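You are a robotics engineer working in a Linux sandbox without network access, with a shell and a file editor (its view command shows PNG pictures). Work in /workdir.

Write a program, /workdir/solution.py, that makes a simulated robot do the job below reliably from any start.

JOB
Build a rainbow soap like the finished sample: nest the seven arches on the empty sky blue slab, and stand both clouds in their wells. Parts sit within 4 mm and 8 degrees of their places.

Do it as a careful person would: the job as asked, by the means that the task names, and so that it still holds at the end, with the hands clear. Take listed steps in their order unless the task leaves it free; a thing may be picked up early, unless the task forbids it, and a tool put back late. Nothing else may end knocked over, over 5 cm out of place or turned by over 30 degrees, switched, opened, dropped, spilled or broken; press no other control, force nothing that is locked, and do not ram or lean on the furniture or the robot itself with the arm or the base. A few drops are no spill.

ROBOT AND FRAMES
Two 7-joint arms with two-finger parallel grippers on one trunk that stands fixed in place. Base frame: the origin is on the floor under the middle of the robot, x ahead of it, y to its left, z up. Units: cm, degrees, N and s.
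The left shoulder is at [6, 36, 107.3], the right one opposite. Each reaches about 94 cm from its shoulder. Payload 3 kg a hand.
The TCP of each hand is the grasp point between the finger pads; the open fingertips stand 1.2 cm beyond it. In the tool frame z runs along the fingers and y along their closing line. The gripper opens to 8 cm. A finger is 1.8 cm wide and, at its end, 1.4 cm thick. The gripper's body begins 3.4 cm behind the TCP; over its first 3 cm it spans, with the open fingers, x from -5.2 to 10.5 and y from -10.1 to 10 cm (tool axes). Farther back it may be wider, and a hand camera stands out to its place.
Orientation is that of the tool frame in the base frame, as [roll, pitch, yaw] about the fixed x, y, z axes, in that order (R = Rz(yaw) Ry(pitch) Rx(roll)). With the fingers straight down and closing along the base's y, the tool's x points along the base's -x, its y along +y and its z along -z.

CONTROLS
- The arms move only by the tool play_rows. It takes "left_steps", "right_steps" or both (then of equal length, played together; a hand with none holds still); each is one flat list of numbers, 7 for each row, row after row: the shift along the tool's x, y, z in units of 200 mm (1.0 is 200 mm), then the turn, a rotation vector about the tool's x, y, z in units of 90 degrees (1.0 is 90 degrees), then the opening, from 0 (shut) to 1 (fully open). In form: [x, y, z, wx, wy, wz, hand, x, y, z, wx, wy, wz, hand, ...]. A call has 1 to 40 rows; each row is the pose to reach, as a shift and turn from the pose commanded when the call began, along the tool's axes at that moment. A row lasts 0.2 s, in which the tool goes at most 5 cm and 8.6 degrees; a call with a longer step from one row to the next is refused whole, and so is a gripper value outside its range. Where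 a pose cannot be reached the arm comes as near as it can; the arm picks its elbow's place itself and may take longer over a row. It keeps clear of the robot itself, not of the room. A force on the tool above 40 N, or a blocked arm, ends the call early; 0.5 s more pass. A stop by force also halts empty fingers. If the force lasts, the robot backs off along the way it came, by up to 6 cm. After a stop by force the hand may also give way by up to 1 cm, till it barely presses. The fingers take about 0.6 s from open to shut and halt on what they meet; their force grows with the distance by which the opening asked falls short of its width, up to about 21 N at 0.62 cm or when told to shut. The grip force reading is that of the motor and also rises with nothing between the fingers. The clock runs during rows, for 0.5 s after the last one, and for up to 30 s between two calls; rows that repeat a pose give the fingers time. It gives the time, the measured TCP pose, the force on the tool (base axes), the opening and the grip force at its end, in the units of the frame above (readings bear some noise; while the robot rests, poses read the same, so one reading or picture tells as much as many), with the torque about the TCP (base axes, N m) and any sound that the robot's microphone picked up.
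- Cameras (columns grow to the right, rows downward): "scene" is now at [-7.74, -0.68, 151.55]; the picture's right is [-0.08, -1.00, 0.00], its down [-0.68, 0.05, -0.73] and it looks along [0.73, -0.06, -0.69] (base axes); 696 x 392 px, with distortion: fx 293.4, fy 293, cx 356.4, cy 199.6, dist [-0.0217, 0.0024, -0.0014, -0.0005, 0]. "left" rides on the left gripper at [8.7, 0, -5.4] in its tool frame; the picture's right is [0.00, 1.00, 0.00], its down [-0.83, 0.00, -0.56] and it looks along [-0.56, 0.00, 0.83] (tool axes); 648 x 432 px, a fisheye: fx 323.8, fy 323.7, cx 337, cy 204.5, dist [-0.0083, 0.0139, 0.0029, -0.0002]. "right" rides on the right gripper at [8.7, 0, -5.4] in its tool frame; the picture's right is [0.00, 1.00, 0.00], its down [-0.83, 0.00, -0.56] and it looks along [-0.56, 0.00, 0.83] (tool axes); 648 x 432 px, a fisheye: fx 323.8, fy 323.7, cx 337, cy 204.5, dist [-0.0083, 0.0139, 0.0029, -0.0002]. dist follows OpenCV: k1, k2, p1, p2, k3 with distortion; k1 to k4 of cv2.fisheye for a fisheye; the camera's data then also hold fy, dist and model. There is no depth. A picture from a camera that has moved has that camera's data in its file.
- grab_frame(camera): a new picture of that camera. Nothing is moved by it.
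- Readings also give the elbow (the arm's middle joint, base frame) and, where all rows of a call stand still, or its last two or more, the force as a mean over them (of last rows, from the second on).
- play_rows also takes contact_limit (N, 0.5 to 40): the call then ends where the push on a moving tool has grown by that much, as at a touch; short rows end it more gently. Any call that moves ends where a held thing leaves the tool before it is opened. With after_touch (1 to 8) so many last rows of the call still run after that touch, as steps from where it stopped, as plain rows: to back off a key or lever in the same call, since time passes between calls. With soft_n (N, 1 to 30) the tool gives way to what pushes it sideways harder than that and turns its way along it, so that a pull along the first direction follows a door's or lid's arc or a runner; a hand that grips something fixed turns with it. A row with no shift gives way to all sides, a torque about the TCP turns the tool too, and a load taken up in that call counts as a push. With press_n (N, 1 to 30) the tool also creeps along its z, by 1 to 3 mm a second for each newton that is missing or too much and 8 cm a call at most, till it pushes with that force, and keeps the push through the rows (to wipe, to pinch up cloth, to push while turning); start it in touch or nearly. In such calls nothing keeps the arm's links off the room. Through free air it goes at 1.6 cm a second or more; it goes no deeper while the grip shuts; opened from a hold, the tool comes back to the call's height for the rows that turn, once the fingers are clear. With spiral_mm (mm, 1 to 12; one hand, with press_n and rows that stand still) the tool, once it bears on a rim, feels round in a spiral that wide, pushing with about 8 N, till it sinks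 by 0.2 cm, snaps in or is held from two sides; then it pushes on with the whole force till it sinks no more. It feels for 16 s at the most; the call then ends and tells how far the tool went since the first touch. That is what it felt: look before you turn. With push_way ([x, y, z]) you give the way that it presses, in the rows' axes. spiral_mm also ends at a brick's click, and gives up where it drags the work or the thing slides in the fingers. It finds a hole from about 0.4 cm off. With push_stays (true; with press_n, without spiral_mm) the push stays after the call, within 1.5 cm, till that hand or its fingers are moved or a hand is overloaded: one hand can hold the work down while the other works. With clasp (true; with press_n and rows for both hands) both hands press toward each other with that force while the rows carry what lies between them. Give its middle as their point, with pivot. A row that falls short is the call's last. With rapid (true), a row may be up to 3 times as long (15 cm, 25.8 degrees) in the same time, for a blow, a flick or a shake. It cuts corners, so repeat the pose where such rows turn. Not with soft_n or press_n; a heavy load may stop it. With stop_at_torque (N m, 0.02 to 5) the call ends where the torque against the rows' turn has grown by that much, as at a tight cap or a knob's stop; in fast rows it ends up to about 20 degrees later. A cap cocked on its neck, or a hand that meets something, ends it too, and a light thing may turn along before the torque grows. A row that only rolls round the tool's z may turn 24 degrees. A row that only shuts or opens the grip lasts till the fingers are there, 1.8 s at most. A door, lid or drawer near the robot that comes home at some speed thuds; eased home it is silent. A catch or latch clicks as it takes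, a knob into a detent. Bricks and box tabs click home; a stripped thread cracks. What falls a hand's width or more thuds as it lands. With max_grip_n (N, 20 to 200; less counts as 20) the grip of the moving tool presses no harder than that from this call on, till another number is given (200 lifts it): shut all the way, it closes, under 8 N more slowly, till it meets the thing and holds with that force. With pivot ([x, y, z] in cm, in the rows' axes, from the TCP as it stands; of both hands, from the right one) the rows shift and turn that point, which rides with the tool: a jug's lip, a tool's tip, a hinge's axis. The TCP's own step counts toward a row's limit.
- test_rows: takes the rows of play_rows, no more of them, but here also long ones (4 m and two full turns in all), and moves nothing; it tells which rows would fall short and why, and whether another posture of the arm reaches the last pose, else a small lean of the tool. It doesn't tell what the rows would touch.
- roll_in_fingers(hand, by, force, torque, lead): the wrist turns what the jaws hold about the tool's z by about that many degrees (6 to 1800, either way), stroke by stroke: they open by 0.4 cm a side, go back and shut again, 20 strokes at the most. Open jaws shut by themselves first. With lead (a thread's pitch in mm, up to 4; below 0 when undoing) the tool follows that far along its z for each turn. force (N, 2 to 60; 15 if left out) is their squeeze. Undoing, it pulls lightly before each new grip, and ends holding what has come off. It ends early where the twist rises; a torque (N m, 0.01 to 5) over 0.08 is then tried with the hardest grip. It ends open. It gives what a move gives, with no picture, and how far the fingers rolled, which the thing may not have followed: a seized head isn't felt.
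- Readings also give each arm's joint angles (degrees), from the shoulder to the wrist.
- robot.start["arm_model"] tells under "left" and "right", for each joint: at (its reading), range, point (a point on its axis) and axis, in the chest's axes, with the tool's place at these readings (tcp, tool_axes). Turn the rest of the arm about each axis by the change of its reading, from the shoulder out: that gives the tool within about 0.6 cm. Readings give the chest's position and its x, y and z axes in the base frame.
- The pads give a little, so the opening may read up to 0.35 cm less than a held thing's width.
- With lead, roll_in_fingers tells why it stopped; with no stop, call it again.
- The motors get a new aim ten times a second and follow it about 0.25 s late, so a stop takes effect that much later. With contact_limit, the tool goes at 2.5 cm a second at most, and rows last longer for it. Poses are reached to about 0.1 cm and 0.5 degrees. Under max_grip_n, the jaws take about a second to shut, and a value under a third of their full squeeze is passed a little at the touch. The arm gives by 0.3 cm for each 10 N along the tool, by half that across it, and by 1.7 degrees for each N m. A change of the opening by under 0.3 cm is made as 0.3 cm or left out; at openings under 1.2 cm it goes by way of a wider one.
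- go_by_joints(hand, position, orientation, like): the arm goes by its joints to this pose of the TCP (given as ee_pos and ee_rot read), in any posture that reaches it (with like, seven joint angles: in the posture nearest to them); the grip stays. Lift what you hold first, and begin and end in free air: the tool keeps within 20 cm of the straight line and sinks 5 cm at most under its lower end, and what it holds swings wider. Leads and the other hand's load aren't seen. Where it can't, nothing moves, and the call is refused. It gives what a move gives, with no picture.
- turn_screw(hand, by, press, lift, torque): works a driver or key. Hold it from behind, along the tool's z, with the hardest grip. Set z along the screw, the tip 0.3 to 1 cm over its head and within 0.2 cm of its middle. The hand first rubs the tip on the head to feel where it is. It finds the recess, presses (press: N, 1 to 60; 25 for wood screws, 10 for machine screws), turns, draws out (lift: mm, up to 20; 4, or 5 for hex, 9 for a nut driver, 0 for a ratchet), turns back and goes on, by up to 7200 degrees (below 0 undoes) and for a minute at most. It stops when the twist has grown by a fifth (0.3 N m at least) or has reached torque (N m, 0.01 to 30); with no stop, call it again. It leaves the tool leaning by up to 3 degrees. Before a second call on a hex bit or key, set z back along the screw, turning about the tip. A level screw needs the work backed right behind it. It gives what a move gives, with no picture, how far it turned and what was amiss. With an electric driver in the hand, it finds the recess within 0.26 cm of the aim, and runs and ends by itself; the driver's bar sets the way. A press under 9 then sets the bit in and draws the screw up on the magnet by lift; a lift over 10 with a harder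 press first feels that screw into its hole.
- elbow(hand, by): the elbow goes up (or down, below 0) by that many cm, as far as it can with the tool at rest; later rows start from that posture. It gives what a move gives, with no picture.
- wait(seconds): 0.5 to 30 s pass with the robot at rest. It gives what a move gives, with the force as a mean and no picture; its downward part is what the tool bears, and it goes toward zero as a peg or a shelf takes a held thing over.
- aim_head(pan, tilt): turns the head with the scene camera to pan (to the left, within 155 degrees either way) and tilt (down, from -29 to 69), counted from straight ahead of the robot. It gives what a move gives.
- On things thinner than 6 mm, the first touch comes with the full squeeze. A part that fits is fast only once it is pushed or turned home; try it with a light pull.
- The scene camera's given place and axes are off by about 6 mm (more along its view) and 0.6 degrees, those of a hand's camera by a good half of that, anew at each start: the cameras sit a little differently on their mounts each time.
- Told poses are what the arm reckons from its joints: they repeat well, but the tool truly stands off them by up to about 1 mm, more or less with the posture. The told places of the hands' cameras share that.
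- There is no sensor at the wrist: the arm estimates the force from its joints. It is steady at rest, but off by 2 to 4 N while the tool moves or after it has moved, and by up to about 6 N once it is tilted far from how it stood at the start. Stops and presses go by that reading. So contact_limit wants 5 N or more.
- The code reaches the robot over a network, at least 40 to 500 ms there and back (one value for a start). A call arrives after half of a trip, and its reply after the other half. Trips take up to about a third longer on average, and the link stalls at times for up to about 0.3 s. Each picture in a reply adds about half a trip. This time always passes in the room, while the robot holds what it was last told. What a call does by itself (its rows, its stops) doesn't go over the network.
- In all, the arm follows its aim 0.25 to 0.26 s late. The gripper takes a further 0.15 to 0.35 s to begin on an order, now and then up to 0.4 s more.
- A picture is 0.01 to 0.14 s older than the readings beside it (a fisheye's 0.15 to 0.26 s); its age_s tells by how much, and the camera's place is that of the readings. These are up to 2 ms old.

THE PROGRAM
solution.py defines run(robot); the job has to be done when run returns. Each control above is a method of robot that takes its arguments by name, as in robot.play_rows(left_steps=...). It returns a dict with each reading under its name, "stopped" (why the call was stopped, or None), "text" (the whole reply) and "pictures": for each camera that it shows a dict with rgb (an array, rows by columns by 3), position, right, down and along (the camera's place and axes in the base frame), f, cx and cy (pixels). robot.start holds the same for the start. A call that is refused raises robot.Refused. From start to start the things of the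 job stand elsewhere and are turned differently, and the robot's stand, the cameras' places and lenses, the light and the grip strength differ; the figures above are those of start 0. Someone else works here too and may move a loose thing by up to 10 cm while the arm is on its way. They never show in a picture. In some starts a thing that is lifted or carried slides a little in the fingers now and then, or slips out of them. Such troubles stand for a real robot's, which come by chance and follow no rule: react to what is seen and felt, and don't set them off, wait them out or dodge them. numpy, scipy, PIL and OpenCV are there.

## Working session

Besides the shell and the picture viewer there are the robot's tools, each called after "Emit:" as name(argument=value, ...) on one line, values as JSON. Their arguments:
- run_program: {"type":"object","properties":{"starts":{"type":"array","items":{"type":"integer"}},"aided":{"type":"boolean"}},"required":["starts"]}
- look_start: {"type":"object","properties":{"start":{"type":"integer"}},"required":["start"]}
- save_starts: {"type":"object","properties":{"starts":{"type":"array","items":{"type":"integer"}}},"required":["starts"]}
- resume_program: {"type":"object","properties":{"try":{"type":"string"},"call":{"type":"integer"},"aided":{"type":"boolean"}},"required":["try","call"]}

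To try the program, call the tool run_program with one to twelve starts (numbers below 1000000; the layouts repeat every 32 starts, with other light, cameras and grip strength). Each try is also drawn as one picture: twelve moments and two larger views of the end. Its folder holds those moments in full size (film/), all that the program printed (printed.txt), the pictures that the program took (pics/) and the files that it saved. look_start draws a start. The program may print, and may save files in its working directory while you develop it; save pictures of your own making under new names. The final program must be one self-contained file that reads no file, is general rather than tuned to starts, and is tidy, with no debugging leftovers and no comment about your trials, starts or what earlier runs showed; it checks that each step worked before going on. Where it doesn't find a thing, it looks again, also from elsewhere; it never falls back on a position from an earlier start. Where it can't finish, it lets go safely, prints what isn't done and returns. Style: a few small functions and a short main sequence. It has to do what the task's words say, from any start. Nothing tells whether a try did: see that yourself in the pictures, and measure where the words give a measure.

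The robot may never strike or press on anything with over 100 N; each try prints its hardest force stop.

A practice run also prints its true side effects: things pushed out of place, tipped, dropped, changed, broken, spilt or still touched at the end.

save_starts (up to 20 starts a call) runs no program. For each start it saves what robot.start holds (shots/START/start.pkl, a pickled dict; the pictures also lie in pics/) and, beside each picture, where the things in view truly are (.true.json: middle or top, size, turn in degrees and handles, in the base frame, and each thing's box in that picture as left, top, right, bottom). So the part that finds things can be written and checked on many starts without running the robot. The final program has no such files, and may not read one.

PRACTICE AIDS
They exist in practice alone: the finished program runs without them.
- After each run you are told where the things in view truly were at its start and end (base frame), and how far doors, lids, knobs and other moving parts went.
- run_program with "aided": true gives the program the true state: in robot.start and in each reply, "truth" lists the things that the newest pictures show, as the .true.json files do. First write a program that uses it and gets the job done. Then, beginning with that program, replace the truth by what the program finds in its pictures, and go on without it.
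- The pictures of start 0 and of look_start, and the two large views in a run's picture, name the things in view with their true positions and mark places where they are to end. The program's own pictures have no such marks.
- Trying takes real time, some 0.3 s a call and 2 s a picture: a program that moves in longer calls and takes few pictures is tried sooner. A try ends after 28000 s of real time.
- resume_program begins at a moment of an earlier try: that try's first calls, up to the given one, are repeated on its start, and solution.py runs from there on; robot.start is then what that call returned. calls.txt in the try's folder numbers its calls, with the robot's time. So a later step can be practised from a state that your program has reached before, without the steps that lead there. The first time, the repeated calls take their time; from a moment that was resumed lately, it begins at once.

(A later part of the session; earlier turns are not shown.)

```bash
cd /workdir && ls && wc -l src/*.py && cat mk.sh mkfinal.sh && cat src/a_geometry.py
```

```text
ba.py
cam.py
dev.py
devarm.py
ed.py
ev_search.py
ev_seat.pkl
ev_seat.py
ev_slab.py
exp_cloud.py
exp_drag.py
exp_drop.py
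exp_drop2.py
exp_elbow.py
exp_lay.py
exp_pull.py
exp_resume.py
exp_slip.py
exp_stop.py
exp_touch.py
exp_tumble.py
m2.py
maps.py
mk.sh
mkdrop.sh
mkdrop2.sh
mkfinal.sh
mklay.sh
mkresume.sh
mktumble.sh
mont.py
mp.py
o1.txt
o2.txt
pics
plan_test.py
rb.py
reach.py
runs
shots
solution.py
solution_fallback1.py
src
src_v1
src_v2
st.py
start0
sv.py
t.py
t2.py
t3.py
t4.py
t5.py
tab.py
tail.py
tail_survey.py
truth.py
tumble_solution.bak
v
  359 src/a_geometry.py
  219 src/b_vision.py
   95 src/c_arm.py
  235 src/d_bench.py
  151 src/e_plan.py
  246 src/f_work.py
 1305 total
#!/bin/bash
cd /workdir; cat src/*.py tail.py > solution.py; python3 -m pyflakes solution.py 2>/dev/null; python3 -c "import ast;ast.parse(open('solution.py').read())"
#!/bin/bash
cd /workdir; cat src/*.py | grep -v '^ *log(' > solution.py; python3 -m pyflakes solution.py; python3 -c "import ast;ast.parse(open('solution.py').read())"; wc -l solution.py
"""Build the rainbow soap: nest seven arches on the empty slab, then stand two clouds in its wells.

Things are found by colour in the hand cameras and measured by fitting their outlines.
Lengths are in cm and angles in degrees. A pose is a 4 x 4 matrix. A thing's own frame has
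its origin in the middle of its foot, x along its length, y along its depth and z up.
"""
from collections import namedtuple
from contextlib import suppress
from functools import lru_cache
from itertools import islice, product

import cv2
import numpy as np
from numpy.linalg import inv, norm
from scipy.ndimage import gaussian_filter, maximum_filter
from scipy.spatial.transform import Rotation

# The soap.
RADII = dict(purple=1.40, blue=2.06, teal=2.72, green=3.38, yellow=4.04, orange=4.70, red=5.36)
WALL, DEPTH = 0.6, 3.4                          # of every arch
CLOUD_LENGTH, CLOUD_DEPTH = 4.0, 1.4
CLOUD_ROLLS = (-147, -90, 90, 147)              # a fallen cloud may stand on two lobes or on one end
SLAB_LENGTH, SLAB_DEPTH, RIM, FLOOR = 13.18, 7.16, 1.69, 1.39
RECESS = (0.0, 1.19, 5.42, 1.74)                # middle and half size on the slab's top
WELLS = ((-3.7, -2.17, 2.04, 0.74), (3.7, -2.17, 2.04, 0.74))

# Ranges of hue and saturation, once the table top is balanced to WOOD.
WOOD = np.array([1.0, 0.76, 0.35])
COLOURS = dict(red=(-15, 14, 0.3, 1), orange=(14, 31, 0.4, 1), yellow=(45, 70, 0.45, 1),
               green=(85, 145, 0.25, 1), teal=(148, 183, 0.35, 1), blue=(210, 245, 0.3, 1),
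               purple=(248, 325, 0.2, 1), sky=(70, 212, 0, 0.6), white=(-30, 150, 0, 0.47),
               wooden=(28, 50, 0.5, 0.85), wood=(32, 44, 0.55, 0.85))

# The robot.
TIP = 1.2                                       # fingertips beyond the TCP
OPEN = 8.0
SPARE, LET_GO = 1.2, 0.8                        # opening beyond a part's width, to take it and to leave it
HOOK = 7.0                                      # opening at which both fingertips fit into the recess
TOUCH = 15                                      # N
BITE = 0.6                                      # how far the fingertips reach over an arch's wall
PAD = (0.966, 0.913, -0.52, 0.88)               # half width, thickness, top and tip of a finger pad
LEANS = (0, -8, 8, -15, 15, -22, 22, -30, 30, -38, 38)
STEEP_LEANS = (42, 62, 90, 118, 152)
ARM_LENGTH, WRIST_BACK, WRIST_ASIDE, WRIST_ROLL = 71.9, 20.7, 8.8, 158
ATTEMPTS, MISSES = 30, 4                        # fresh beginnings; failed grips in a row before a part is dragged
X, Y, Z = np.eye(3)


# ---------------------------------------------------------------- poses

def frame(shift=(0, 0, 0), turn=(0, 0, 0)):
    """The pose with this position and rotation vector."""
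    pose = np.eye(4)
    pose[:3, :3] = cv2.Rodrigues(np.radians(np.asarray(turn, float)))[0]
    pose[:3, 3] = shift
    return pose


def apply(pose, points):
    return points @ pose[:3, :3].T + pose[:3, 3]


def offset(start, end):
    """Shift and rotation vector from one pose to another, in the axes of the first."""
    step = inv(start) @ end
    return np.r_[step[:3, 3], Rotation.from_matrix(step[:3, :3]).as_rotvec(degrees=True)]


def nudged(pose, step, axes=np.eye(3)):
    """The pose shifted and turned about its own origin, along the given axes."""
    result = frame(turn=axes @ step[3:]) @ pose
    result[:3, 3] = pose[:3, 3] + axes @ step[:3]
    return result


def raised(pose, height):
    return frame(height * Z) @ pose


def landing(pose):
    """Poses that come down to this one in ever shorter steps."""
    return [raised(pose, height) for height in (0.6, 0.4, 0.25, 0.15, 0.1, 0.05)]


def pointing_down(position, yaw, lean=0):
    """A tool pose whose camera looks towards yaw; the fingers lean that way too."""
    return frame(position, yaw * Z) @ frame(turn=(180 - lean) * Y)


def direction(start, end):
    """The level unit vector from one point towards another, and its yaw."""
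    x, y = (end - start)[:2]
    return np.array([x, y, 0]) / np.hypot(x, y), np.degrees(np.arctan2(y, x))


def best_of(results):
    return max(results, key=lambda result: result[0], default=(0, None))


FACINGS = (frame(), frame(turn=180 * Z))
DRAWN_BACK = frame(-2 * Z)


# ---------------------------------------------------------------- shapes

class Shape:
    """A solid: its signed distance, points on its surface and the edges to look for.

    An edge sample holds five vectors: its point, its direction, a direction into the solid
    and the normals of its two faces. With no second normal it is the border of a dark face.
    """

    def __init__(self, distance, points, edges=np.zeros((0, 5, 3))):
        self.distance, self.points, self.edges = distance, points, edges
        self.middle = (points.min(0) + points.max(0)) / 2
        self.radius = norm(points - self.middle, axis=1).max()

    def joined(self, other, pose):
        """This shape with another one standing on it."""
        back = inv(pose)
        return Shape(lambda p: np.minimum(self.distance(p), other.distance(apply(back, p))),
                     np.vstack([self.points, apply(pose, other.points)]), self.edges)


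def between(start, end, spacing=0.35):
    """Evenly spaced points from start up to, but without, end."""
    return np.linspace(start, end, int(norm(np.subtract(end, start)) / spacing) + 1, endpoint=False)


def arc(x, z, radius, start, end):
    angles = np.radians(np.linspace(start, end, int(abs(end - start) / 6) + 1))
    return np.c_[x + radius * np.cos(angles), z + radius * np.sin(angles)]


def prism(profile, depth):
    """The solid whose counter-clockwise (x, z) profile is drawn out along y."""
    profile = np.asarray(profile, float)
    cell, low = 0.025, profile.min(0) - 4
    size = ((profile.max(0) + 4 - low) / cell).astype(int)
    inside = cv2.fillPoly(np.zeros(size[::-1], np.uint8), [np.int32(np.round((profile - low) / cell))], 1)
    field = cell * (cv2.distanceTransform(1 - inside, cv2.DIST_L2, 5) - cv2.distanceTransform(inside, cv2.DIST_L2, 5))

    def distance(points):
        index = np.clip((points[..., ::2] - low) / cell + 0.5, 0, size - 1).astype(int)
        return np.maximum(field[index[..., 1], index[..., 0]], np.abs(points[..., 1]) - depth / 2)

    ring = np.insert(np.vstack([between(a, b) for a, b in zip(profile, np.roll(profile, -1, 0))]), 1, 0, axis=1)
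    chords = np.roll(ring, -1, 0) - ring
    along = chords / norm(chords, axis=1, keepdims=True)
    normal, across = np.cross(Y, along), np.tile(Y, (len(ring), 1))
    before = np.roll(normal, 1, 0)
    edges = [np.stack([ring + chords / 2 + side * depth / 2 * Y, along, -normal - side * Y, normal, side * across], 1)
             for side in (-1, 1)]
    edges += [np.stack([ring + y * Y, across, -normal - before, normal, before], 1)
              for y in np.linspace(0.15 - depth / 2, depth / 2 - 0.15, int(depth / 0.3))]
    edges = np.vstack(edges)
    return Shape(distance, edges[:, 0], edges)


def dark_border(start, end, inward, normal, spacing=0.35):
    points = between(start, end, spacing)[1:]
    along = np.subtract(end, start) / norm(np.subtract(end, start))
    return np.array([[point, along, inward, normal, np.zeros(3)] for point in points])


def box_distance(points, boxes):
    """Distance to the nearest of some boxes, each given by its low and high corner."""
    points = points[..., None, :]
    return np.maximum(boxes[:, 0] - points, points - boxes[:, 1]).max(-1).min(-1)


def block(length, depth, height):
    return prism([(-length / 2, 0), (length / 2, 0), (length / 2, height), (-length / 2, height)], depth)


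def arch_shape(radius):
    return prism(np.vstack([arc(0, 0, radius, 0, 180), arc(0, 0, radius - WALL, 180, 0)]), DEPTH)


def cloud_shape():
    lobes = [arc(1.15, 1.1, 0.85, 0, 90), arc(0, 1.55, 1.1, 22, 158), arc(-1.15, 1.1, 0.85, 90, 180)]
    shape = prism(np.vstack([[(-CLOUD_LENGTH / 2, 0), (CLOUD_LENGTH / 2, 0)], *lobes]), CLOUD_DEPTH)
    shape.points = np.vstack([shape.points, shape.middle])      # so that two clouds in one place overlap
    return shape


def slab_shape():
    solid = block(SLAB_LENGTH, SLAB_DEPTH, RIM)
    holes = np.array([[(x - a, y - b, FLOOR), (x + a, y + b, RIM + 9)] for x, y, a, b in (RECESS, *WELLS)])
    walls = []
    for (x0, y0, _), (x1, y1, _) in holes:
        for z, inward in ((RIM, -Z), (FLOOR, Z)):
            walls += [dark_border((x0, y0, z), (x1, y0, z), inward, Y), dark_border((x0, y1, z), (x1, y1, z), inward, -Y),
                      dark_border((x0, y0, z), (x0, y1, z), inward, X), dark_border((x1, y0, z), (x1, y1, z), inward, -X)]
    walls = np.vstack(walls)
    walls = walls[np.abs(walls[:, 0, 0]) > 1.2]           # the core breaks the walls in the middle
    points = solid.points - np.outer(box_distance(solid.points, holes) < 0, (RIM - FLOOR) * Z)
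    return Shape(lambda p: np.maximum(solid.distance(p), -box_distance(p, holes)), points, np.vstack([solid.edges, walls]))


def soap_shape(parts):
    """The slab with these parts in their seats."""
    shape = slab_shape()
    for part in [part for part in parts if part.radius][-1:]:
        shape = shape.joined(prism(arc(0, 0, part.radius, 0, 180), DEPTH), part.seat)
    for part in [part for part in parts if not part.radius]:
        shape = shape.joined(part.shape, part.seat)
    return shape


@lru_cache
def hand_shape(opening, with_camera=True):
    """Fingers, body, side box and camera in the tool frame."""
    y = opening / 2
    finger = np.array([[(-0.9, y, -0.7), (0.9, y + 1.4, TIP)], [(-1, y + 0.8, -1.4), (1, y + 2.0, -0.6)],
                       [(-1.1, y + 0.8, -3.4), (1.1, y + 2.7, -1.3)]])
    boxes = np.vstack([finger, np.sort(finger * (1, -1, 1), axis=1),
                       [[(-2.1, -10.3, -5), (2.1, 10.3, -3.4)], [(-2.9, -10.3, -12), (2.9, 10.3, -5)],
                        [(-5.3, -2, -9), (-2, 2, -4.4)], [(7.2, -1.8, -9), (10.8, 1.8, -4.8)]]])
    boxes = boxes if with_camera else boxes[:-1]
    return Shape(lambda p: box_distance(p, boxes), np.array([corner for box in boxes for corner in product(*box.T)]))


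def pads_shape(opening):
    """The borders of the black finger pads, as the hand's own camera sees them."""
    (x, thick, top, tip), edges = PAD, []
    for side in (-1, 1):
        near, far = side * (opening / 2 + 0.2), side * (opening / 2 + thick)
        edges += [dark_border((x, near, tip), (x, far, tip), -Z, X, 0.08),
                  dark_border((-x, near, top), (-x, far, top), X, -Z, 0.08),
                  dark_border((x, far, tip), (x, far, top), -side * Y, X, 0.15),
                  dark_border((x, far, top), (-x, far, top), -side * Y, -Z, 0.15)]
    edges = np.vstack(edges)
    return Shape(lambda p: np.ones(p.shape[:-1]), edges[:, 0], edges)


class Thing:
    def __init__(self, name, colour, shape, pose=None):
        self.name, self.colour, self.shape, self.pose = name, colour, shape, pose
        self.lost_at = None

    def upright(self):
        return self.pose[2, 2] > 0.7

    def lose(self):
        self.pose, self.lost_at = None, self.middle()

    def at(self, pose):
        return Thing(self.name, self.colour, self.shape, pose)

    def points(self):
        return apply(self.pose, self.shape.points)

    def middle(self):
        return apply(self.pose, self.shape.middle)

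    def gap(self, others):
        """How near the other things come, up to 4; below zero they reach into this one."""
        back, middle = inv(self.pose), self.middle()
        near = [other for other in others if norm(other.middle() - middle) < self.shape.radius + other.shape.radius + 4]
        return min([self.shape.distance(apply(back @ other.pose, other.shape.points)).min() for other in near] + [4])

    def covers(self, spot):
        """Whether this thing stands on that spot of the table."""
        return self.shape.distance(apply(inv(self.pose), spot + 0.5 * Z)) < 0.3

    def hides(self, points, eye, margin):
        """Which of the points lie behind this thing, or within margin of that, as seen from eye."""
        back, middle, radius = inv(self.pose), self.shape.middle, self.shape.radius + 0.3
        points, eye = apply(back, points), apply(back, eye)
        length = norm(eye - points, axis=1)
        rays = (eye - points) / length[:, None]
        nearest = ((middle - points) * rays).sum(1)
        close = norm(points + nearest[:, None] * rays - middle, axis=1) < radius
        way = np.clip(nearest[close, None] + np.arange(-radius, radius, 0.3), 0.1, length[close, None])
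        hidden = np.zeros(len(points), bool)
        hidden[close] = self.shape.distance(points[close, None] + way[..., None] * rays[close, None]).min(1) < margin
        return hidden


# The tool's pose on a part, the part's width there, how the part is tilted to be set down, and a cost.
Grip = namedtuple("Grip", "pose width tilt cost")


class Part(Thing):
    """An arch (with its radius) or a cloud, its seat on the slab and the ways to hold it."""

    def __init__(self, colour, hole):
        self.radius, self.hole, self.seat = RADII.get(colour), hole, frame((*hole[:2], FLOOR))
        self.placed, self.tries, self.misses = False, 0, 0
        if self.radius:
            super().__init__(colour + " arch", colour, arch_shape(self.radius))
        else:
            super().__init__("cloud", colour, cloud_shape())
        self.foot = self.shape.points[:, :2].max(0)
        self.on_face = frame(self.foot[1] * Z + self.shape.middle[2] * Y, 90 * X)
        rolls = () if self.radius else CLOUD_ROLLS
        self.stances = [facing @ self.on_face for facing in FACINGS] + [self.rolled(roll)[0] for roll in (0, *(rolls or [180]))]
        legs = (-1, 1) if 2 * self.foot[0] + SPARE > OPEN else (0,)
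        faces, ends = ([hold(lean) for lean in LEANS] for hold in (self.by_faces, self.by_ends))
        self.seating_grips = faces if self.radius else ends
        self.grips = faces + (ends[:1] if self.radius else ends) * (legs == (0,))
        self.grips += [self.by_ends(side * lean, leg) for side, lean, leg in product((-1, 1), STEEP_LEANS, legs)]
        for side in () if self.radius else (-1, 1):
            self.grips += [self.by_flanks(roll, side) for roll in rolls] + [self.by_height(side)]
            self.grips += [ends[0]._replace(pose=frame(0.6 * side * Y) @ ends[0].pose, cost=1)]     # beside a wall

    def rolled(self, roll):
        """The pose and the size of the part when it stands on its edge, rolled by this angle."""
        turn = frame(turn=roll * Y)
        points = apply(turn, self.shape.points)
        low, high = points.min(0), points.max(0)
        return frame((-(low[0] + high[0]) / 2, 0, -low[2])) @ turn, high - low

    def by_faces(self, lean):
        pose = pointing_down((0, 0, 0), 0, lean) @ frame(-((self.radius or 1.8) - BITE + TIP) * Z)
        return Grip(pose, 2 * self.foot[1], frame(), abs(lean) / 40)

    def by_ends(self, lean, leg=0):
        """A grip on both ends, or on one leg of a large arch. With a steep lean it rights a fallen part."""
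        side = np.sign(lean) if abs(lean) > 40 else 0
        height = 0.35 if abs(lean) > 90 or (self.radius and not side) else 0.85     # where it is widest
        middle = (leg * (self.foot[0] - WALL / 2), -side * max(0.2, self.foot[1] - 1), height)
        edge = side * self.foot[1] * Y
        tilt = frame(edge, -12 * side * X) @ frame(-edge) if abs(lean) < 90 else frame()
        return Grip(pointing_down(middle, 90, lean) @ frame(-1.1 * Z), WALL + 0.3 if leg else 2 * self.foot[0],
                    tilt, abs(lean) / 40 + bool(self.radius))

    def by_flanks(self, roll, side):
        """A grip on a cloud that has rolled over. It is let go leaning, and sinks onto its face."""
        (stance, size), edge = self.rolled(roll), -self.foot[1] * Y
        pose = inv(stance) @ pointing_down((0, 0, size[2] / 2), 90 * side, -30 * side)
        return Grip(pose, size[0], inv(stance) @ frame(edge, -30 * X) @ frame(-edge) @ stance, 1)

    def by_height(self, side):
        """A grip from foot to top, on a cloud that lies on its face."""
        pose = frame(self.shape.middle, 90 * Y) @ frame(-0.85 * Z) @ self.by_ends(90 * side).pose
        return Grip(pose, 2 * self.shape.middle[2], frame(), 2)

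    def sits(self, slab):
        """Whether the part stands in its seat, either way round. At first an arch must be right down in it."""
        highest = 0.12 if self.radius and self.tries < 3 else 0.25
        errors = [offset(slab.pose @ self.seat @ facing, self.pose) for facing in FACINGS if self.pose is not None]
        return any(error[2] < highest and norm(error[:2]) < 0.35 and norm(error[3:]) < 6 for error in errors)

    def way_in(self, shoulder):
        """Poses on the slab by which the part goes in: one corner first, which finds the walls by touch."""
        corner = np.sign(shoulder[:2] - self.seat[:2, 3])
        corner[1] = corner[1] if self.radius else -1
        snug = corner * (np.abs(self.hole[2:] - self.foot) < 0.2)
        pivot, tilt = np.r_[corner * self.foot, 0], np.degrees(np.arctan(0.2 / self.foot)) * snug

        def pose(x, y, z, tilted):
            turn = frame(turn=tilted[0] * tilt[0] * Y) @ frame(turn=-tilted[1] * tilt[1] * X)
            return self.seat @ frame(pivot + np.r_[snug * (x, y), z]) @ turn @ frame(-pivot)

        along = [pose(0.18, -0.18, 0.05, (1, 1)), pose(0.12, -0.18, 0.05, (0, 1))] if snug[0] else []
        return [pose(-0.18, -0.18, 0.8, (1, 1)), pose(-0.18, -0.18, 0.05, (1, 1)), *along,
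                pose(0.12, 0.18, 0.05, (0, 1)), pose(0.12, 0.12, 0.05, (0, 0)), pose(0.12, 0.12, -0.02, (0, 0))]
```

```bash
cd /workdir && cat src/b_vision.py
```

```text
# ---------------------------------------------------------------- seeing

CELL = 0.4
GRID = np.stack(np.meshgrid(np.arange(35, 115, CELL), np.arange(-60, 60, CELL), 0, indexing="ij"), -1)[:, :, 0]
# How freely a fit may shift and turn a thing.
LEVEL, STANDING, LOOSE = (2, 2, 0, 0, 0, 30), (2, 2, 1, 0, 0, 30), (2, 2, 1, 15, 15, 30)
# How far each round of a fit looks for edges.
FINE, WIDE, COARSE = (0.4, 0.2, 0.1, 0), (0.8, 0.4, 0.2, 0.1, 0), (1.2, 0.8, 0.4, 0.2, 0.1, 0)
GOOD, SURE = 0.42, 0.8                          # shares of edges that agree in a true fit, and in no false one


class View:
    """One picture of a hand camera, with the tool pose and the opening at which it was taken."""

    def __init__(self, arm, picture):
        self.arm, self.lens, self.tool, self.opening = arm, picture, arm.pose, arm.width
        self.rgb = cv2.GaussianBlur(np.float32(picture["rgb"]) / 255, (0, 0), 0.8)
        self.hand = Thing("hand", None, hand_shape(self.opening, with_camera=False), self.tool)

    def camera(self):
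        return self.tool @ self.arm.mount

    def project(self, points, camera=None):
        local = apply(inv(self.camera() if camera is None else camera), points)
        aside = norm(local[..., :2], axis=-1, keepdims=True) + 1e-9
        angle = np.arctan2(aside, local[..., 2:])
        bent = angle * np.polyval([*self.lens["dist"][3::-1], 1], angle ** 2)
        return local[..., :2] / aside * bent * (self.lens["f"], self.lens["fy"]) + (self.lens["cx"], self.lens["cy"])

    def shows(self, pixels, margin=4):
        height, width = self.rgb.shape[:2]
        in_circle = norm(pixels - (self.lens["cx"], self.lens["cy"]), axis=-1) < 1.02 * self.lens["f"]
        return in_circle & ((pixels > margin) & (pixels < (width - margin, height - margin))).all(-1)

    def masked(self, pixels):
        """Which of the pixels lie level with the fingers, or beyond them."""
        return pixels[..., 1] > self.project(np.array([1, 0, TIP]), self.arm.mount)[1]

    def read(self, pixels):
        """The colours at a table of pixels."""
        return cv2.remap(self.rgb, np.float32(pixels), None, cv2.INTER_LINEAR, borderMode=cv2.BORDER_REPLICATE)

    def sees(self, points, others=()):
        """Which of the points lie in the picture and clear of the hand and the other things."""
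        seen = self.shows(self.project(points))
        for other in (self.hand, *others):
            seen[seen] = ~other.hides(points[seen], self.camera()[:3, 3], 0.12)
        return seen

    def has_colour(self, colour, pixels):
        balanced = self.read(pixels) * np.float32(self.arm.balance)
        hue, saturation, _ = cv2.split(cv2.cvtColor(balanced, cv2.COLOR_RGB2HSV))
        low, high, palest, deepest = COLOURS[colour]
        found = ((hue - low) % 360 <= high - low) & (saturation >= palest) & (saturation <= deepest)
        return found | (saturation < 0.08) if colour == "white" else found


class Outline:
    """The edges of a thing that a view should show, each paired with the edge found near it."""

    def __init__(self, view, thing, others, reach):
        self.view, edges = view, thing.shape.edges
        eye = view.camera()[:3, 3]
        sight = apply(inv(thing.pose), eye) - edges[:, 0]
        facing = np.einsum("nij,nj->ni", edges[:, 3:], sight) / norm(sight, axis=1, keepdims=True)
        edges = edges[np.where(edges[:, 4].any(1), facing.prod(1) < 0, facing[:, 0] > 0.2)]
        edges = edges[~thing.hides(apply(thing.pose, edges[:, 0]), eye, -0.06)]
        self.whole = len(edges)
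        if thing.colour:
            edges = edges[view.sees(apply(thing.pose, edges[:, 0]), others)]
        self.count, self.points, self.sure = len(edges), edges[:, 0], np.zeros(0, bool)
        self.normals = self.targets = np.zeros((0, 2))
        self.reach = max(2.5, round(reach * view.lens["f"] / norm(sight, axis=1).mean()))
        if self.count:
            self.search(thing, edges)

    def search(self, thing, edges):
        """Look along each edge's normal for a step in colour, best one from the thing's own."""
        pixels, ahead, inner = (self.view.project(apply(thing.pose, edges[:, 0] + step))
                                for step in (0, 0.02 * edges[:, 1], 0.02 * edges[:, 2]))
        normals = (ahead - pixels)[:, ::-1] * (1, -1)
        normals *= np.sign(((pixels - inner) * normals).sum(1, keepdims=True))
        normals /= norm(normals, axis=1, keepdims=True) + 1e-9
        way = np.arange(-self.reach - 2.5, self.reach + 2.6, 0.5)
        probes = pixels[:, None] + way[:, None] * normals[:, None]
        colours, dark = self.view.read(probes), ~edges[:, 4].any(1, keepdims=True)
        change = colours[:, 2:] - colours[:, :-2]
        strength = np.where(dark, change.sum(2) / 3 ** 0.5, norm(change, axis=2))
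        own = self.view.has_colour(thing.colour or "white", probes)
        if thing.colour == "sky":                         # its sides are grey in the shade
            own |= self.view.has_colour("white", probes)
        darker = (colours[:, 10:].sum(2) < 0.7 * colours[:, :-10].sum(2)) & (thing.colour == "white")
        sure = dark | (maximum_filter(own, (1, 5))[:, :-10] & (maximum_filter(~own, (1, 5))[:, 10:] | darker))
        peaks = (strength[:, 4:-4] >= strength[:, 3:-5]) & (strength[:, 4:-4] > strength[:, 5:-3])
        score = peaks * strength[:, 4:-4] * np.exp(-0.5 * (way[5:-5] / self.reach) ** 2) * np.where(sure, 1, 0.2)
        best, rows = score.argmax(1), np.arange(len(edges))
        before, peak, after = (strength[rows, best + k] for k in (3, 4, 5))
        where = way[best + 5] + 0.25 * (after - before) / np.maximum(2 * peak - before - after, 1e-6)
        found = score[rows, best] > 0.01
        self.points, self.normals, self.sure = self.points[found], normals[found], sure[rows, best][found]
        self.targets = (pixels + where[:, None] * normals)[found]

    def misfit(self, pose, camera=None):
        """How far the edges, with the thing at this pose, stand outside those found; 3 is the reach."""
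        pixels = self.view.project(apply(pose, self.points), camera)
        return ((pixels - self.targets) * self.normals).sum(1) * 3 / self.reach


def solve(misfit, prior, freedom):
    """Robust least squares for a small step; freedom is the spread allowed about the prior."""
    freedom = np.asarray(freedom, float)
    free, step = np.flatnonzero(freedom), np.zeros(len(freedom))
    errors, stiffness = misfit(step), freedom[free] ** -2
    slopes = np.array([misfit(0.01 * unit) - errors for unit in np.eye(len(step))[free]]).T / 0.01
    for _ in range(5):
        weighted = slopes.T / (1 + (errors + slopes @ step[free]) ** 2)
        step[free] = np.linalg.solve(weighted @ slopes + np.diag(stiffness), stiffness * prior[free] - weighted @ errors)
    return step


def fit(thing, views, others=(), freedom=LEVEL, reaches=WIDE, axes=np.eye(3)):
    """Fit the thing's outline to the views. Gives the share of its edges that agree, and the pose."""
    pose, total = thing.pose, np.zeros(6)
    for reach in reaches:
        outlines = [Outline(view, thing.at(pose), others, reach) for view in views]
        step = solve(lambda s: np.hstack([line.misfit(nudged(pose, s, axes)) for line in outlines]), -total, freedom)
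        pose, total = nudged(pose, step, axes), total + step
    agreeing = sum((line.sure & (np.abs(line.misfit(pose)) < 1.8)).sum() for line in outlines)
    return agreeing / max(sum(line.count for line in outlines), 0.3 * outlines[0].whole), pose


def find_pads(views):
    """A first camera mount: the shift that puts the pads' borders on steps from dark to light."""
    arm, shifts, score = views[0].arm, np.array(list(product(np.arange(-1, 1.01, 0.1), repeat=3))), 0
    for view in views:
        edges = pads_shape(view.opening).edges
        pixels = (view.project(edges[:, 0] + depth * edges[:, 2] - shifts[:, None], arm.mount) for depth in (-0.15, 0.15))
        outer, inner = (view.read(at).mean(2) + 0.05 for at in pixels)
        score += np.clip(np.log(outer / inner), -0.3, 0.3).mean(1)
    arm.mount = frame(shifts[score.argmax()]) @ arm.mount


def calibrate(views, slab=None, others=()):
    """Refine an arm's camera mount from its finger pads and, if given, from the slab."""
    arm, total = views[0].arm, np.zeros(12)
    freedom = (0.3,) * 3 + (0.1,) * 3 + ((1, 1, 1, 0, 0, 5) if slab else (0,) * 6)
    for reach in (0.2, 0.1, 0, 0):
        pads = [Outline(view, Thing("pads", None, pads_shape(view.opening), view.tool), [], reach) for view in views]
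        slabs = [Outline(view, slab, others, 2 * reach) for view in views if slab]

        def misfit(step):
            mount = nudged(arm.mount, step[:6])
            return np.hstack([line.misfit(np.eye(4), mount) for line in pads]
                             + [line.misfit(nudged(slab.pose, step[6:]), line.view.tool @ mount) for line in slabs])

        step = solve(misfit, -total, freedom)
        arm.mount, total = nudged(arm.mount, step[:6]), total + step
        if slab:
            slab.pose = nudged(slab.pose, step[6:])


def balance_white(view):
    """Set the arm's colour gains so that the table top comes out as WOOD."""
    pixels = view.project(GRID + (view.tool[2, 3] - 30) * Z)
    wooden = view.read(pixels)[view.has_colour("wooden", pixels) & view.shows(pixels)] + 0.01
    if len(wooden):
        view.arm.balance = WOOD / np.median(wooden / wooden[:, :1], 0)


def colour_map(view, colour, height):
    """Where the view shows this colour on the level GRID at that height, and where it shows anything."""
    pixels = view.project(GRID + height * Z)
    shown = view.shows(pixels) & ~view.masked(pixels)
    weight = view.read(pixels).min(2) if colour == "white" else 1       # the floor is pale too, but darker
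    return weight * (view.has_colour(colour, pixels) & shown), shown


def find_level(views):
    """The height at which two views agree best on where the soap's colours lie."""
    def agreement(height):
        maps = np.array([[colour_map(view, colour, height)[0] for colour in (*RADII, "sky")] for view in views])
        return (maps.all(0).sum((1, 2)) / (maps.any(0).sum((1, 2)) + 1)).sum()

    rough = max(np.arange(55, 96, 2), key=agreement)
    return max(rough + np.arange(-1.5, 2, 0.5), key=agreement)


def seeds(thing, views, others, level):
    """Spots on the table that show a patch of the thing's colour and size, and no twin of it."""
    found, shown = np.sum([colour_map(view, thing.colour, level + thing.shape.middle[2]) for view in views], 0)
    share, size = found / np.maximum(shown, 1), 0.4 * thing.shape.radius / CELL
    blobs = gaussian_filter(share, size) - gaussian_filter(share, 2 * size)
    peaks = (blobs == maximum_filter(blobs, 2 * size)) & (blobs > 0.04)
    twins = [other for other in others if other.name in (thing.name, "sample")]
    spots = GRID[peaks][np.argsort(-blobs[peaks])] + level * Z
    return [spot for spot in spots if not any(twin.covers(spot) for twin in twins)][:12 if thing.colour == "white" else 3]


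def match(thing, spot, views, others, freedom, stance=np.eye(4), count=2):
    """The best fit of the thing near a spot, at any yaw, in the nearest views."""
    views = sorted(views, key=lambda view: norm(view.camera()[:3, 3] - spot) + 99 * ~view.sees(spot[None] + Z)[0])
    starts = [frame(spot, yaw * Z) @ stance for yaw in range(0, 180, 30)]
    _, pose = best_of(fit(thing.at(start), views[:2], others, freedom, (1.5, 0.8, 0.4)) for start in starts)
    found = thing.at(fit(thing.at(pose), views[:count], others, freedom)[1])
    qualities = [fit(found, [view], others, (0.2, 0.2, 0, 0, 0, 1), (0.4, 0.2, 0))[0] for view in views[:count]]
    return np.mean(qualities) * all(min(found.gap([other]), other.gap([found])) > -0.4 for other in others), found.pose


def colour_share(thing, views, others=()):
    """How much of the thing the views show, and how much of that has the thing's colour."""
    edges = thing.shape.edges[thing.shape.edges[:, 4].any(1)][::3]
    points, whole, found = apply(thing.pose, edges[:, 0] + 0.15 * edges[:, 2]), 0, []
    for view in views:
        near_side = points[~thing.hides(points, view.camera()[:3, 3], -0.25)]
        whole = max(whole, len(near_side))
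        found += list(view.has_colour(thing.colour, view.project(near_side)[None])[0][view.sees(near_side, others)])
    return len(found) / whole, sum(found) / max(len(found), 20)
```

```bash
cd /workdir && cat src/c_arm.py src/d_bench.py
```

```text
# ---------------------------------------------------------------- moving

class Trouble(Exception):
    """A step did not work out."""


class Arm:
    def __init__(self, robot, side):
        self.robot, self.side, self.sign = robot, side, 1 if side == "left" else -1
        self.shoulder = np.add(robot.start["chest position"], (6, 36 * self.sign, 0))
        self.load = self.held = self.hold = None    # the part in the fingers, its pose in the tool frame, its grip
        self.read(robot.start)
        self.aim, self.opening, self.balance = self.pose, OPEN, np.ones(3)
        self.rest = pointing_down(self.shoulder + (38, 4 * self.sign, 2), 0)
        picture = robot.start["pictures"][side]
        axes = Rotation.from_matrix(np.transpose([picture[key] for key in ("right", "down", "along")]))
        self.mount = inv(self.pose) @ frame(picture["position"], axes.as_rotvec(degrees=True))
        self.first_view = View(self, picture)

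    def read(self, reply):
        turn = Rotation.from_euler("xyz", reply[self.side + "_ee_rot"], degrees=True)
        self.pose = frame(reply[self.side + "_ee_pos"], turn.as_rotvec(degrees=True))
        self.width, self.twist = reply[self.side + "_gripper_width"], reply[self.side + "_joint angles"][2]
        if self.load:
            self.load.pose = self.pose @ self.held

    def look(self):
        return View(self, self.robot.grab_frame(camera=self.side)["pictures"][self.side])

    def heading(self, pose):
        """The tool's yaw, counted on from the middle of the wrist's range, and that middle."""
        middle = direction(self.shoulder, pose[:3, 3])[1] - 45 * self.sign
        return middle + (np.degrees(np.arctan2(-pose[0, 1], pose[1, 1])) - middle + 180) % 360 - 180, middle

    def slack(self, pose):
        """By how much the pose lies within reach."""
        wrist = pose[:3, 3] - WRIST_BACK * pose[:3, 2] - self.shoulder
        along = wrist @ pose[:3, 2]
        stretch = np.hypot(along, np.sqrt(wrist @ wrist - along ** 2) - WRIST_ASIDE)
        return min(ARM_LENGTH - stretch, (WRIST_ROLL - abs(np.subtract(*self.heading(pose)))) / 5)

    def line(self, start, end, step):
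        """Poses along a straight line, turning the way that keeps the wrist within its range."""
        first, last = self.heading(start)[0], self.heading(end)[0]
        lean = frame(turn=-first * Z) @ start
        tilt = offset(lean, frame(turn=-last * Z) @ end)[3:]
        count = int(max(norm(end[:3, 3] - start[:3, 3]) / step, (abs(last - first) + norm(tilt)) / 8)) + 1
        for share in np.arange(1, count + 1) / count:
            pose = frame(turn=(first + share * (last - first)) * Z) @ lean @ frame(turn=share * tilt)
            pose[:3, 3] = start[:3, 3] + share * (end[:3, 3] - start[:3, 3])
            yield pose

    def play(self, poses, **options):
        """Play one row for each pose. Tells whether the tool got to the last one."""
        rows = [np.r_[offset(self.aim, pose) / (20, 20, 20, 90, 90, 90), self.opening / OPEN] for pose in poses]
        reply = self.robot.play_rows(**{self.side + "_steps": np.ravel(rows).tolist()}, max_grip_n=20, **options)
        self.read(reply)
        error = offset(poses[-1], self.pose)
        arrived = not reply["stopped"] and norm(error[:3]) < 0.6 and norm(error[3:]) < 3
        self.aim = poses[-1] if arrived else self.pose
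        if self.load and ("left the tool" in str(reply["stopped"]) or self.width < self.hold.width - 0.6):
            part, self.load = self.load, None
            part.lose()
            raise Trouble(f"the {part.name} slipped out of the fingers")
        return arrived

    def move(self, *waypoints, step=3, **options):
        poses = [pose for ends in zip((self.aim, *waypoints), waypoints) for pose in self.line(*ends, step)]
        poses += poses[-1:] * 2
        return all(self.play(poses[first:first + 20], **options) for first in range(0, len(poses), 20))

    def settle(self):
        """In free air: raise the elbow if it has sunk, and take up the aim anew if a stop has changed it."""
        if abs(self.twist) > 25:
            self.read(self.robot.elbow(hand=self.side, by=40))
        error = offset(self.aim, self.pose)
        if norm(error[:3]) > 0.17 or norm(error[3:]) > 0.5:
            self.aim = self.pose

    def ease(self, *waypoints, step=0.5):
        """Move slowly, and stop at a touch."""
        if not self.move(*waypoints, step=step, contact_limit=TOUCH):
            raise Trouble(f"the {self.side} hand was stopped on its way")

    def grip(self, opening):
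        self.opening = min(opening, OPEN)
        self.play([self.aim] * 2)

    def let_go(self):
        """Open a little, and draw the fingers back."""
        self.load = None
        self.grip(self.hold.width + LET_GO)
        self.ease(self.aim @ DRAWN_BACK)


# ---------------------------------------------------------------- the table and what is on it

SURVEYS = ((64, -18, 2, -15), (70, -17, -7, -8), (60, -2, -3, -12))     # from the shoulder; lean
CLUTTER_HEIGHT = 4.8                            # taken for anything on the table that is not soap


class Bench:
    def __init__(self, robot):
        self.arms = [Arm(robot, side) for side in ("right", "left")]
        self.parts = [Part(colour, RECESS) for colour in RADII] + [Part("white", well) for well in WELLS]
        self.slab = Thing("slab", "sky", slab_shape())
        self.sample = Thing("sample", "sky", soap_shape(self.parts))
        self.table = self.clutter = self.room = self.headroom = None

    def things(self):
        return [self.sample, self.slab, *(part for part in self.parts[::-1] if not part.placed)]

    def others(self, *these):
        return [thing for thing in self.things() if thing.pose is not None and thing not in these]

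    def missing(self):
        return [thing for thing in self.things() if thing.pose is None]

    def placed(self):
        return [part for part in self.parts if part.placed]

    def mark(self, part, placed):
        part.placed = placed
        self.slab.shape = soap_shape(self.placed())

    def free_arms(self, spot):
        """The arms with empty fingers, the one nearest to the spot last."""
        return sorted((arm for arm in self.arms if not arm.load), key=lambda arm: -norm(arm.shoulder - spot))

    def room_at(self, points):
        """How far these points all lie from clutter and from the table's edge."""
        cells = np.clip((points[:, :2] - GRID[0, 0, :2]) / CELL + 0.5, 0, np.subtract(self.room.shape, 1)).astype(int)
        return self.room[cells[:, 0], cells[:, 1]].min()

    def above(self, arm, tool):
        """The tool pose, raised if need be so that hand and load pass over the finished soap."""
        lowest = apply(tool, hand_shape(OPEN).points)[:, 2].min()
        if arm.load:
            lowest = min(lowest, apply(tool @ arm.held, arm.load.shape.points)[:, 2].min())
        return raised(tool, max(0, self.table + FLOOR + RADII["red"] + 1 - lowest)) if self.table else tool

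    def park(self, arm):
        if norm(offset(arm.aim, arm.rest)[:3]) > 1:
            arm.move(self.above(arm, arm.aim), arm.rest)
            arm.settle()

    def travel(self, arm, goal):
        """Go over to above the goal, once the other arm is out of the way; if need be, by way of the rest."""
        self.park(self.arms[1 - self.arms.index(arm)])
        for _ in range(2):
            if arm.move(self.above(arm, arm.aim), self.above(arm, goal)):
                return arm.settle()
            self.park(arm)
        raise Trouble(f"the {arm.side} hand did not get there")

    def look_around(self, arm, middle):
        """Three views of a spot, from near by."""
        way, yaw = direction(arm.shoulder, middle)
        spot = middle - way * max(2, norm((middle - arm.shoulder)[:2]) - 77)
        views = []
        for turn in (-75, 0, 75):
            self.travel(arm, pointing_down((*spot[:2], self.table + 13), yaw + turn))
            views.append(arm.look())
        return views


# ---------------------------------------------------------------- finding things

def survey(bench):
    """Look down on the table, from more and more places, until nothing is missing."""
    views, found = [], []
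    for ahead, aside, up, lean in SURVEYS:
        for arm in sorted(bench.arms, key=lambda arm: arm.aim[2, 3]):
            arm.move(bench.above(arm, arm.aim), pointing_down(arm.shoulder + (ahead, aside * arm.sign, up), 0, lean))
        views += [arm.look() for arm in bench.arms]
        if bench.table is None:
            get_bearings(bench, views)
        forget_moved(bench, views, [thing for thing in bench.others() if thing not in found])
        found += [thing for thing in bench.missing() if search(bench, thing, views)]
        if not bench.missing():
            break
    if bench.slab.pose is None:
        raise Trouble("the empty slab was not found")
    if bench.slab in found:
        inspect_slab(bench)
    for part in bench.missing():
        if part is not bench.sample:
            seek(bench, part, views)
    map_clutter(bench, views)


def get_bearings(bench, views):
    for view in views:
        balance_white(view)
        find_pads([view, view.arm.first_view])
        calibrate([view, view.arm.first_view])
    bench.table = find_level(views) - 1.2
    views += [arm.first_view for arm in bench.arms]


def forget_moved(bench, views, things):
    """Forget the places of those things that should be in plain sight and are not."""
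    for thing in things:
        seen, share = colour_share(thing, views, bench.others(thing))
        log("share", thing, share, None, views[0], (round(seen, 2),)) if seen > 0.3 and share < 0.7 else None
        if seen > 0.4 and share < 0.25 and not any(arm.load is thing for arm in bench.arms):
            thing.lose()


def convincing(thing):
    """The quality of fit at which a thing counts as found; much of the clutter is as white as a cloud."""
    return SURE if thing.colour == "white" else GOOD


def search(bench, thing, views):
    """Find a thing that stands on the table and shows well. The sample is known by its red arch."""
    others, table = bench.others(), bench.table
    if thing in bench.parts and thing.lost_at is not None:
        return False
    if thing is bench.sample:
        red = bench.parts[len(RADII) - 1]
        arches = [match(red, spot, views, others, STANDING) for spot in seeds(red, views, others, table + FLOOR)]
        poses = [(quality, pose @ facing @ inv(red.seat)) for (quality, pose), facing in product(arches, FACINGS)]
        fits = [(quality * colour_share(thing.at(pose), views)[1], pose) for quality, pose in poses]
    else:
        freedom = STANDING if thing is bench.slab else LEVEL
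        fits = [match(thing, spot, views, others, freedom) for spot in seeds(thing, views, others, table)]
    quality, pose = best_of(fits)
    log("search", thing, quality, pose, None, sorted(round(float(q), 2) for q, _ in fits)[-3:-1])
    if quality > convincing(thing):
        thing.pose = pose
        bench.table = pose[2, 3] if thing is bench.slab else table
    return thing.pose is not None


def match_fallen(bench, part, spot, views):
    """The best fit of a part that stands or lies near a spot; one that leans has to be clearly better."""
    def best(base, freedom):
        fits = [match(part, base, views, bench.others(), freedom, stance, 3) for stance in part.stances]
        return best_of((quality * (part.at(pose).points()[:, 2].min() > bench.table - 0.5), pose) for quality, pose in fits)

    on_slab = bench.slab.covers(spot)
    level = best(spot + on_slab * RIM * Z, STANDING if on_slab else LEVEL)
    leaning = best(spot + on_slab * RIM * Z, LOOSE) if level[0] < 0.9 else level
    return leaning if leaning[0] > level[0] + 0.1 else level


def leads(bench, part, views):
    """The likeliest spots for a part, each with its promise. A part lands near where it was lost."""
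    spots, lost_at = seeds(part, views, bench.others(), bench.table), [] if part.lost_at is None else [part.lost_at]
    distances = [sum(norm(spot - place) for place in lost_at) for spot in spots]
    found = []
    for index in np.argsort(distances)[:6 if lost_at else None]:
        quality, pose = match_fallen(bench, part, spots[index], views)
        found.append((quality - 0.01 * distances[index], part.at(pose).middle()))
    found.sort(key=lambda lead: -lead[0])
    return found[:1] + [(0, place) for place in lost_at] + found[1:3]


def seek(bench, part, views):
    """Look closely at the likeliest spots for a part that may have fallen, even onto the slab."""
    best = convincing(part), None
    for promise, lead in leads(bench, part, views):
        if best[1] is None or promise > best[0]:
            middle = np.r_[lead[:2], bench.table]
            near = bench.look_around(bench.free_arms(middle)[-1], middle)
            spots = [spot for spot in seeds(part, near, bench.others(), bench.table) if norm(spot - middle) < 8]
            found = best_of(match_fallen(bench, part, spot, near) for spot in [middle, *spots[:1]])
            log("seek", part, *found, near[1], (round(float(promise), 2),))
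            best = best_of([best, found])
    part.pose = best[1]


def inspect_slab(bench):
    """Look at the slab from near by: which way it faces, how high the table is, how the cameras sit."""
    slab, guess, levels = bench.slab, bench.slab.pose, []
    for arm in bench.free_arms(slab.middle()):
        slab.pose = None
        views = bench.look_around(arm, guess[:3, 3])
        quality, guess = best_of(fit(slab.at(guess @ facing), views, bench.others(), STANDING) for facing in FACINGS)
        if quality < GOOD:
            raise Trouble("the slab is not where it was")
        slab.pose = guess
        calibrate(views, slab, bench.others(slab))
        levels.append(slab.pose[2, 3])
        log("inspect", slab, quality, slab.pose, views[1], arm.side)
    for thing in bench.others(slab):
        thing.pose = raised(thing.pose, np.mean(levels) - bench.table)
    bench.table = slab.pose[2, 3] = np.mean(levels)


def map_clutter(bench, views):
    """Note where the table is free, and where it is covered by other things than soap."""
    def cover(cells):
        return cv2.fillConvexPoly(np.zeros(GRID.shape[:2], np.uint8), cv2.convexHull(np.int32(cells[:, ::-1] + 0.5)), 1)

    def trimmed(cells, size):
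        return cv2.morphologyEx(np.uint8(cells), cv2.MORPH_OPEN, np.ones((size, size)))

    wooden, shown = np.sum([colour_map(view, "wood", bench.table) for view in views], 0)
    top, bare = cover(np.argwhere(trimmed((wooden == shown) & (shown > 1), 8))), wooden > 0
    for thing in bench.others(*(arm.load for arm in bench.arms)):
        bare |= maximum_filter(cover((thing.points()[:, :2] - GRID[0, 0, :2]) / CELL), 5) > 0
    clutter = trimmed(~bare, 4)
    bench.room, bench.headroom = (CELL * cv2.distanceTransform(free, cv2.DIST_L2, 5)
                                  for free in (top * (1 - clutter), 1 - top * clutter))
    bench.clutter = GRID[::2, ::2][clutter[::2, ::2] > 0] + (bench.table + CLUTTER_HEIGHT) * Z


def locate(bench, thing, view, least=GOOD):
    """Measure a thing anew in a view from near by, unless it is hidden. A lying part shows fewer clear edges."""
    quality, pose = fit(thing, [view], bench.others(thing), LEVEL, WIDE if thing.upright() else FINE)
    log("locate", thing, quality, pose, view)
    if quality > least * (1 if thing.upright() else 0.6):
        thing.pose = pose
    elif colour_share(thing, [view], bench.others(thing))[0] > 0.15:
        thing.lose()
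        raise Trouble(f"the {thing.name} is not where it was")


def check_neighbours(bench, view, *these):
    """Make sure, once for each, that no thing near the hand has been moved."""
    near = [thing for thing in bench.others(*these)
            if thing.lost_at is None and norm((thing.middle() - view.tool[:3, 3])[:2]) < 20]
    forget_moved(bench, [view], near)
    for thing in near:
        if thing.pose is None:
            raise Trouble(f"the {thing.name} has been moved")
```

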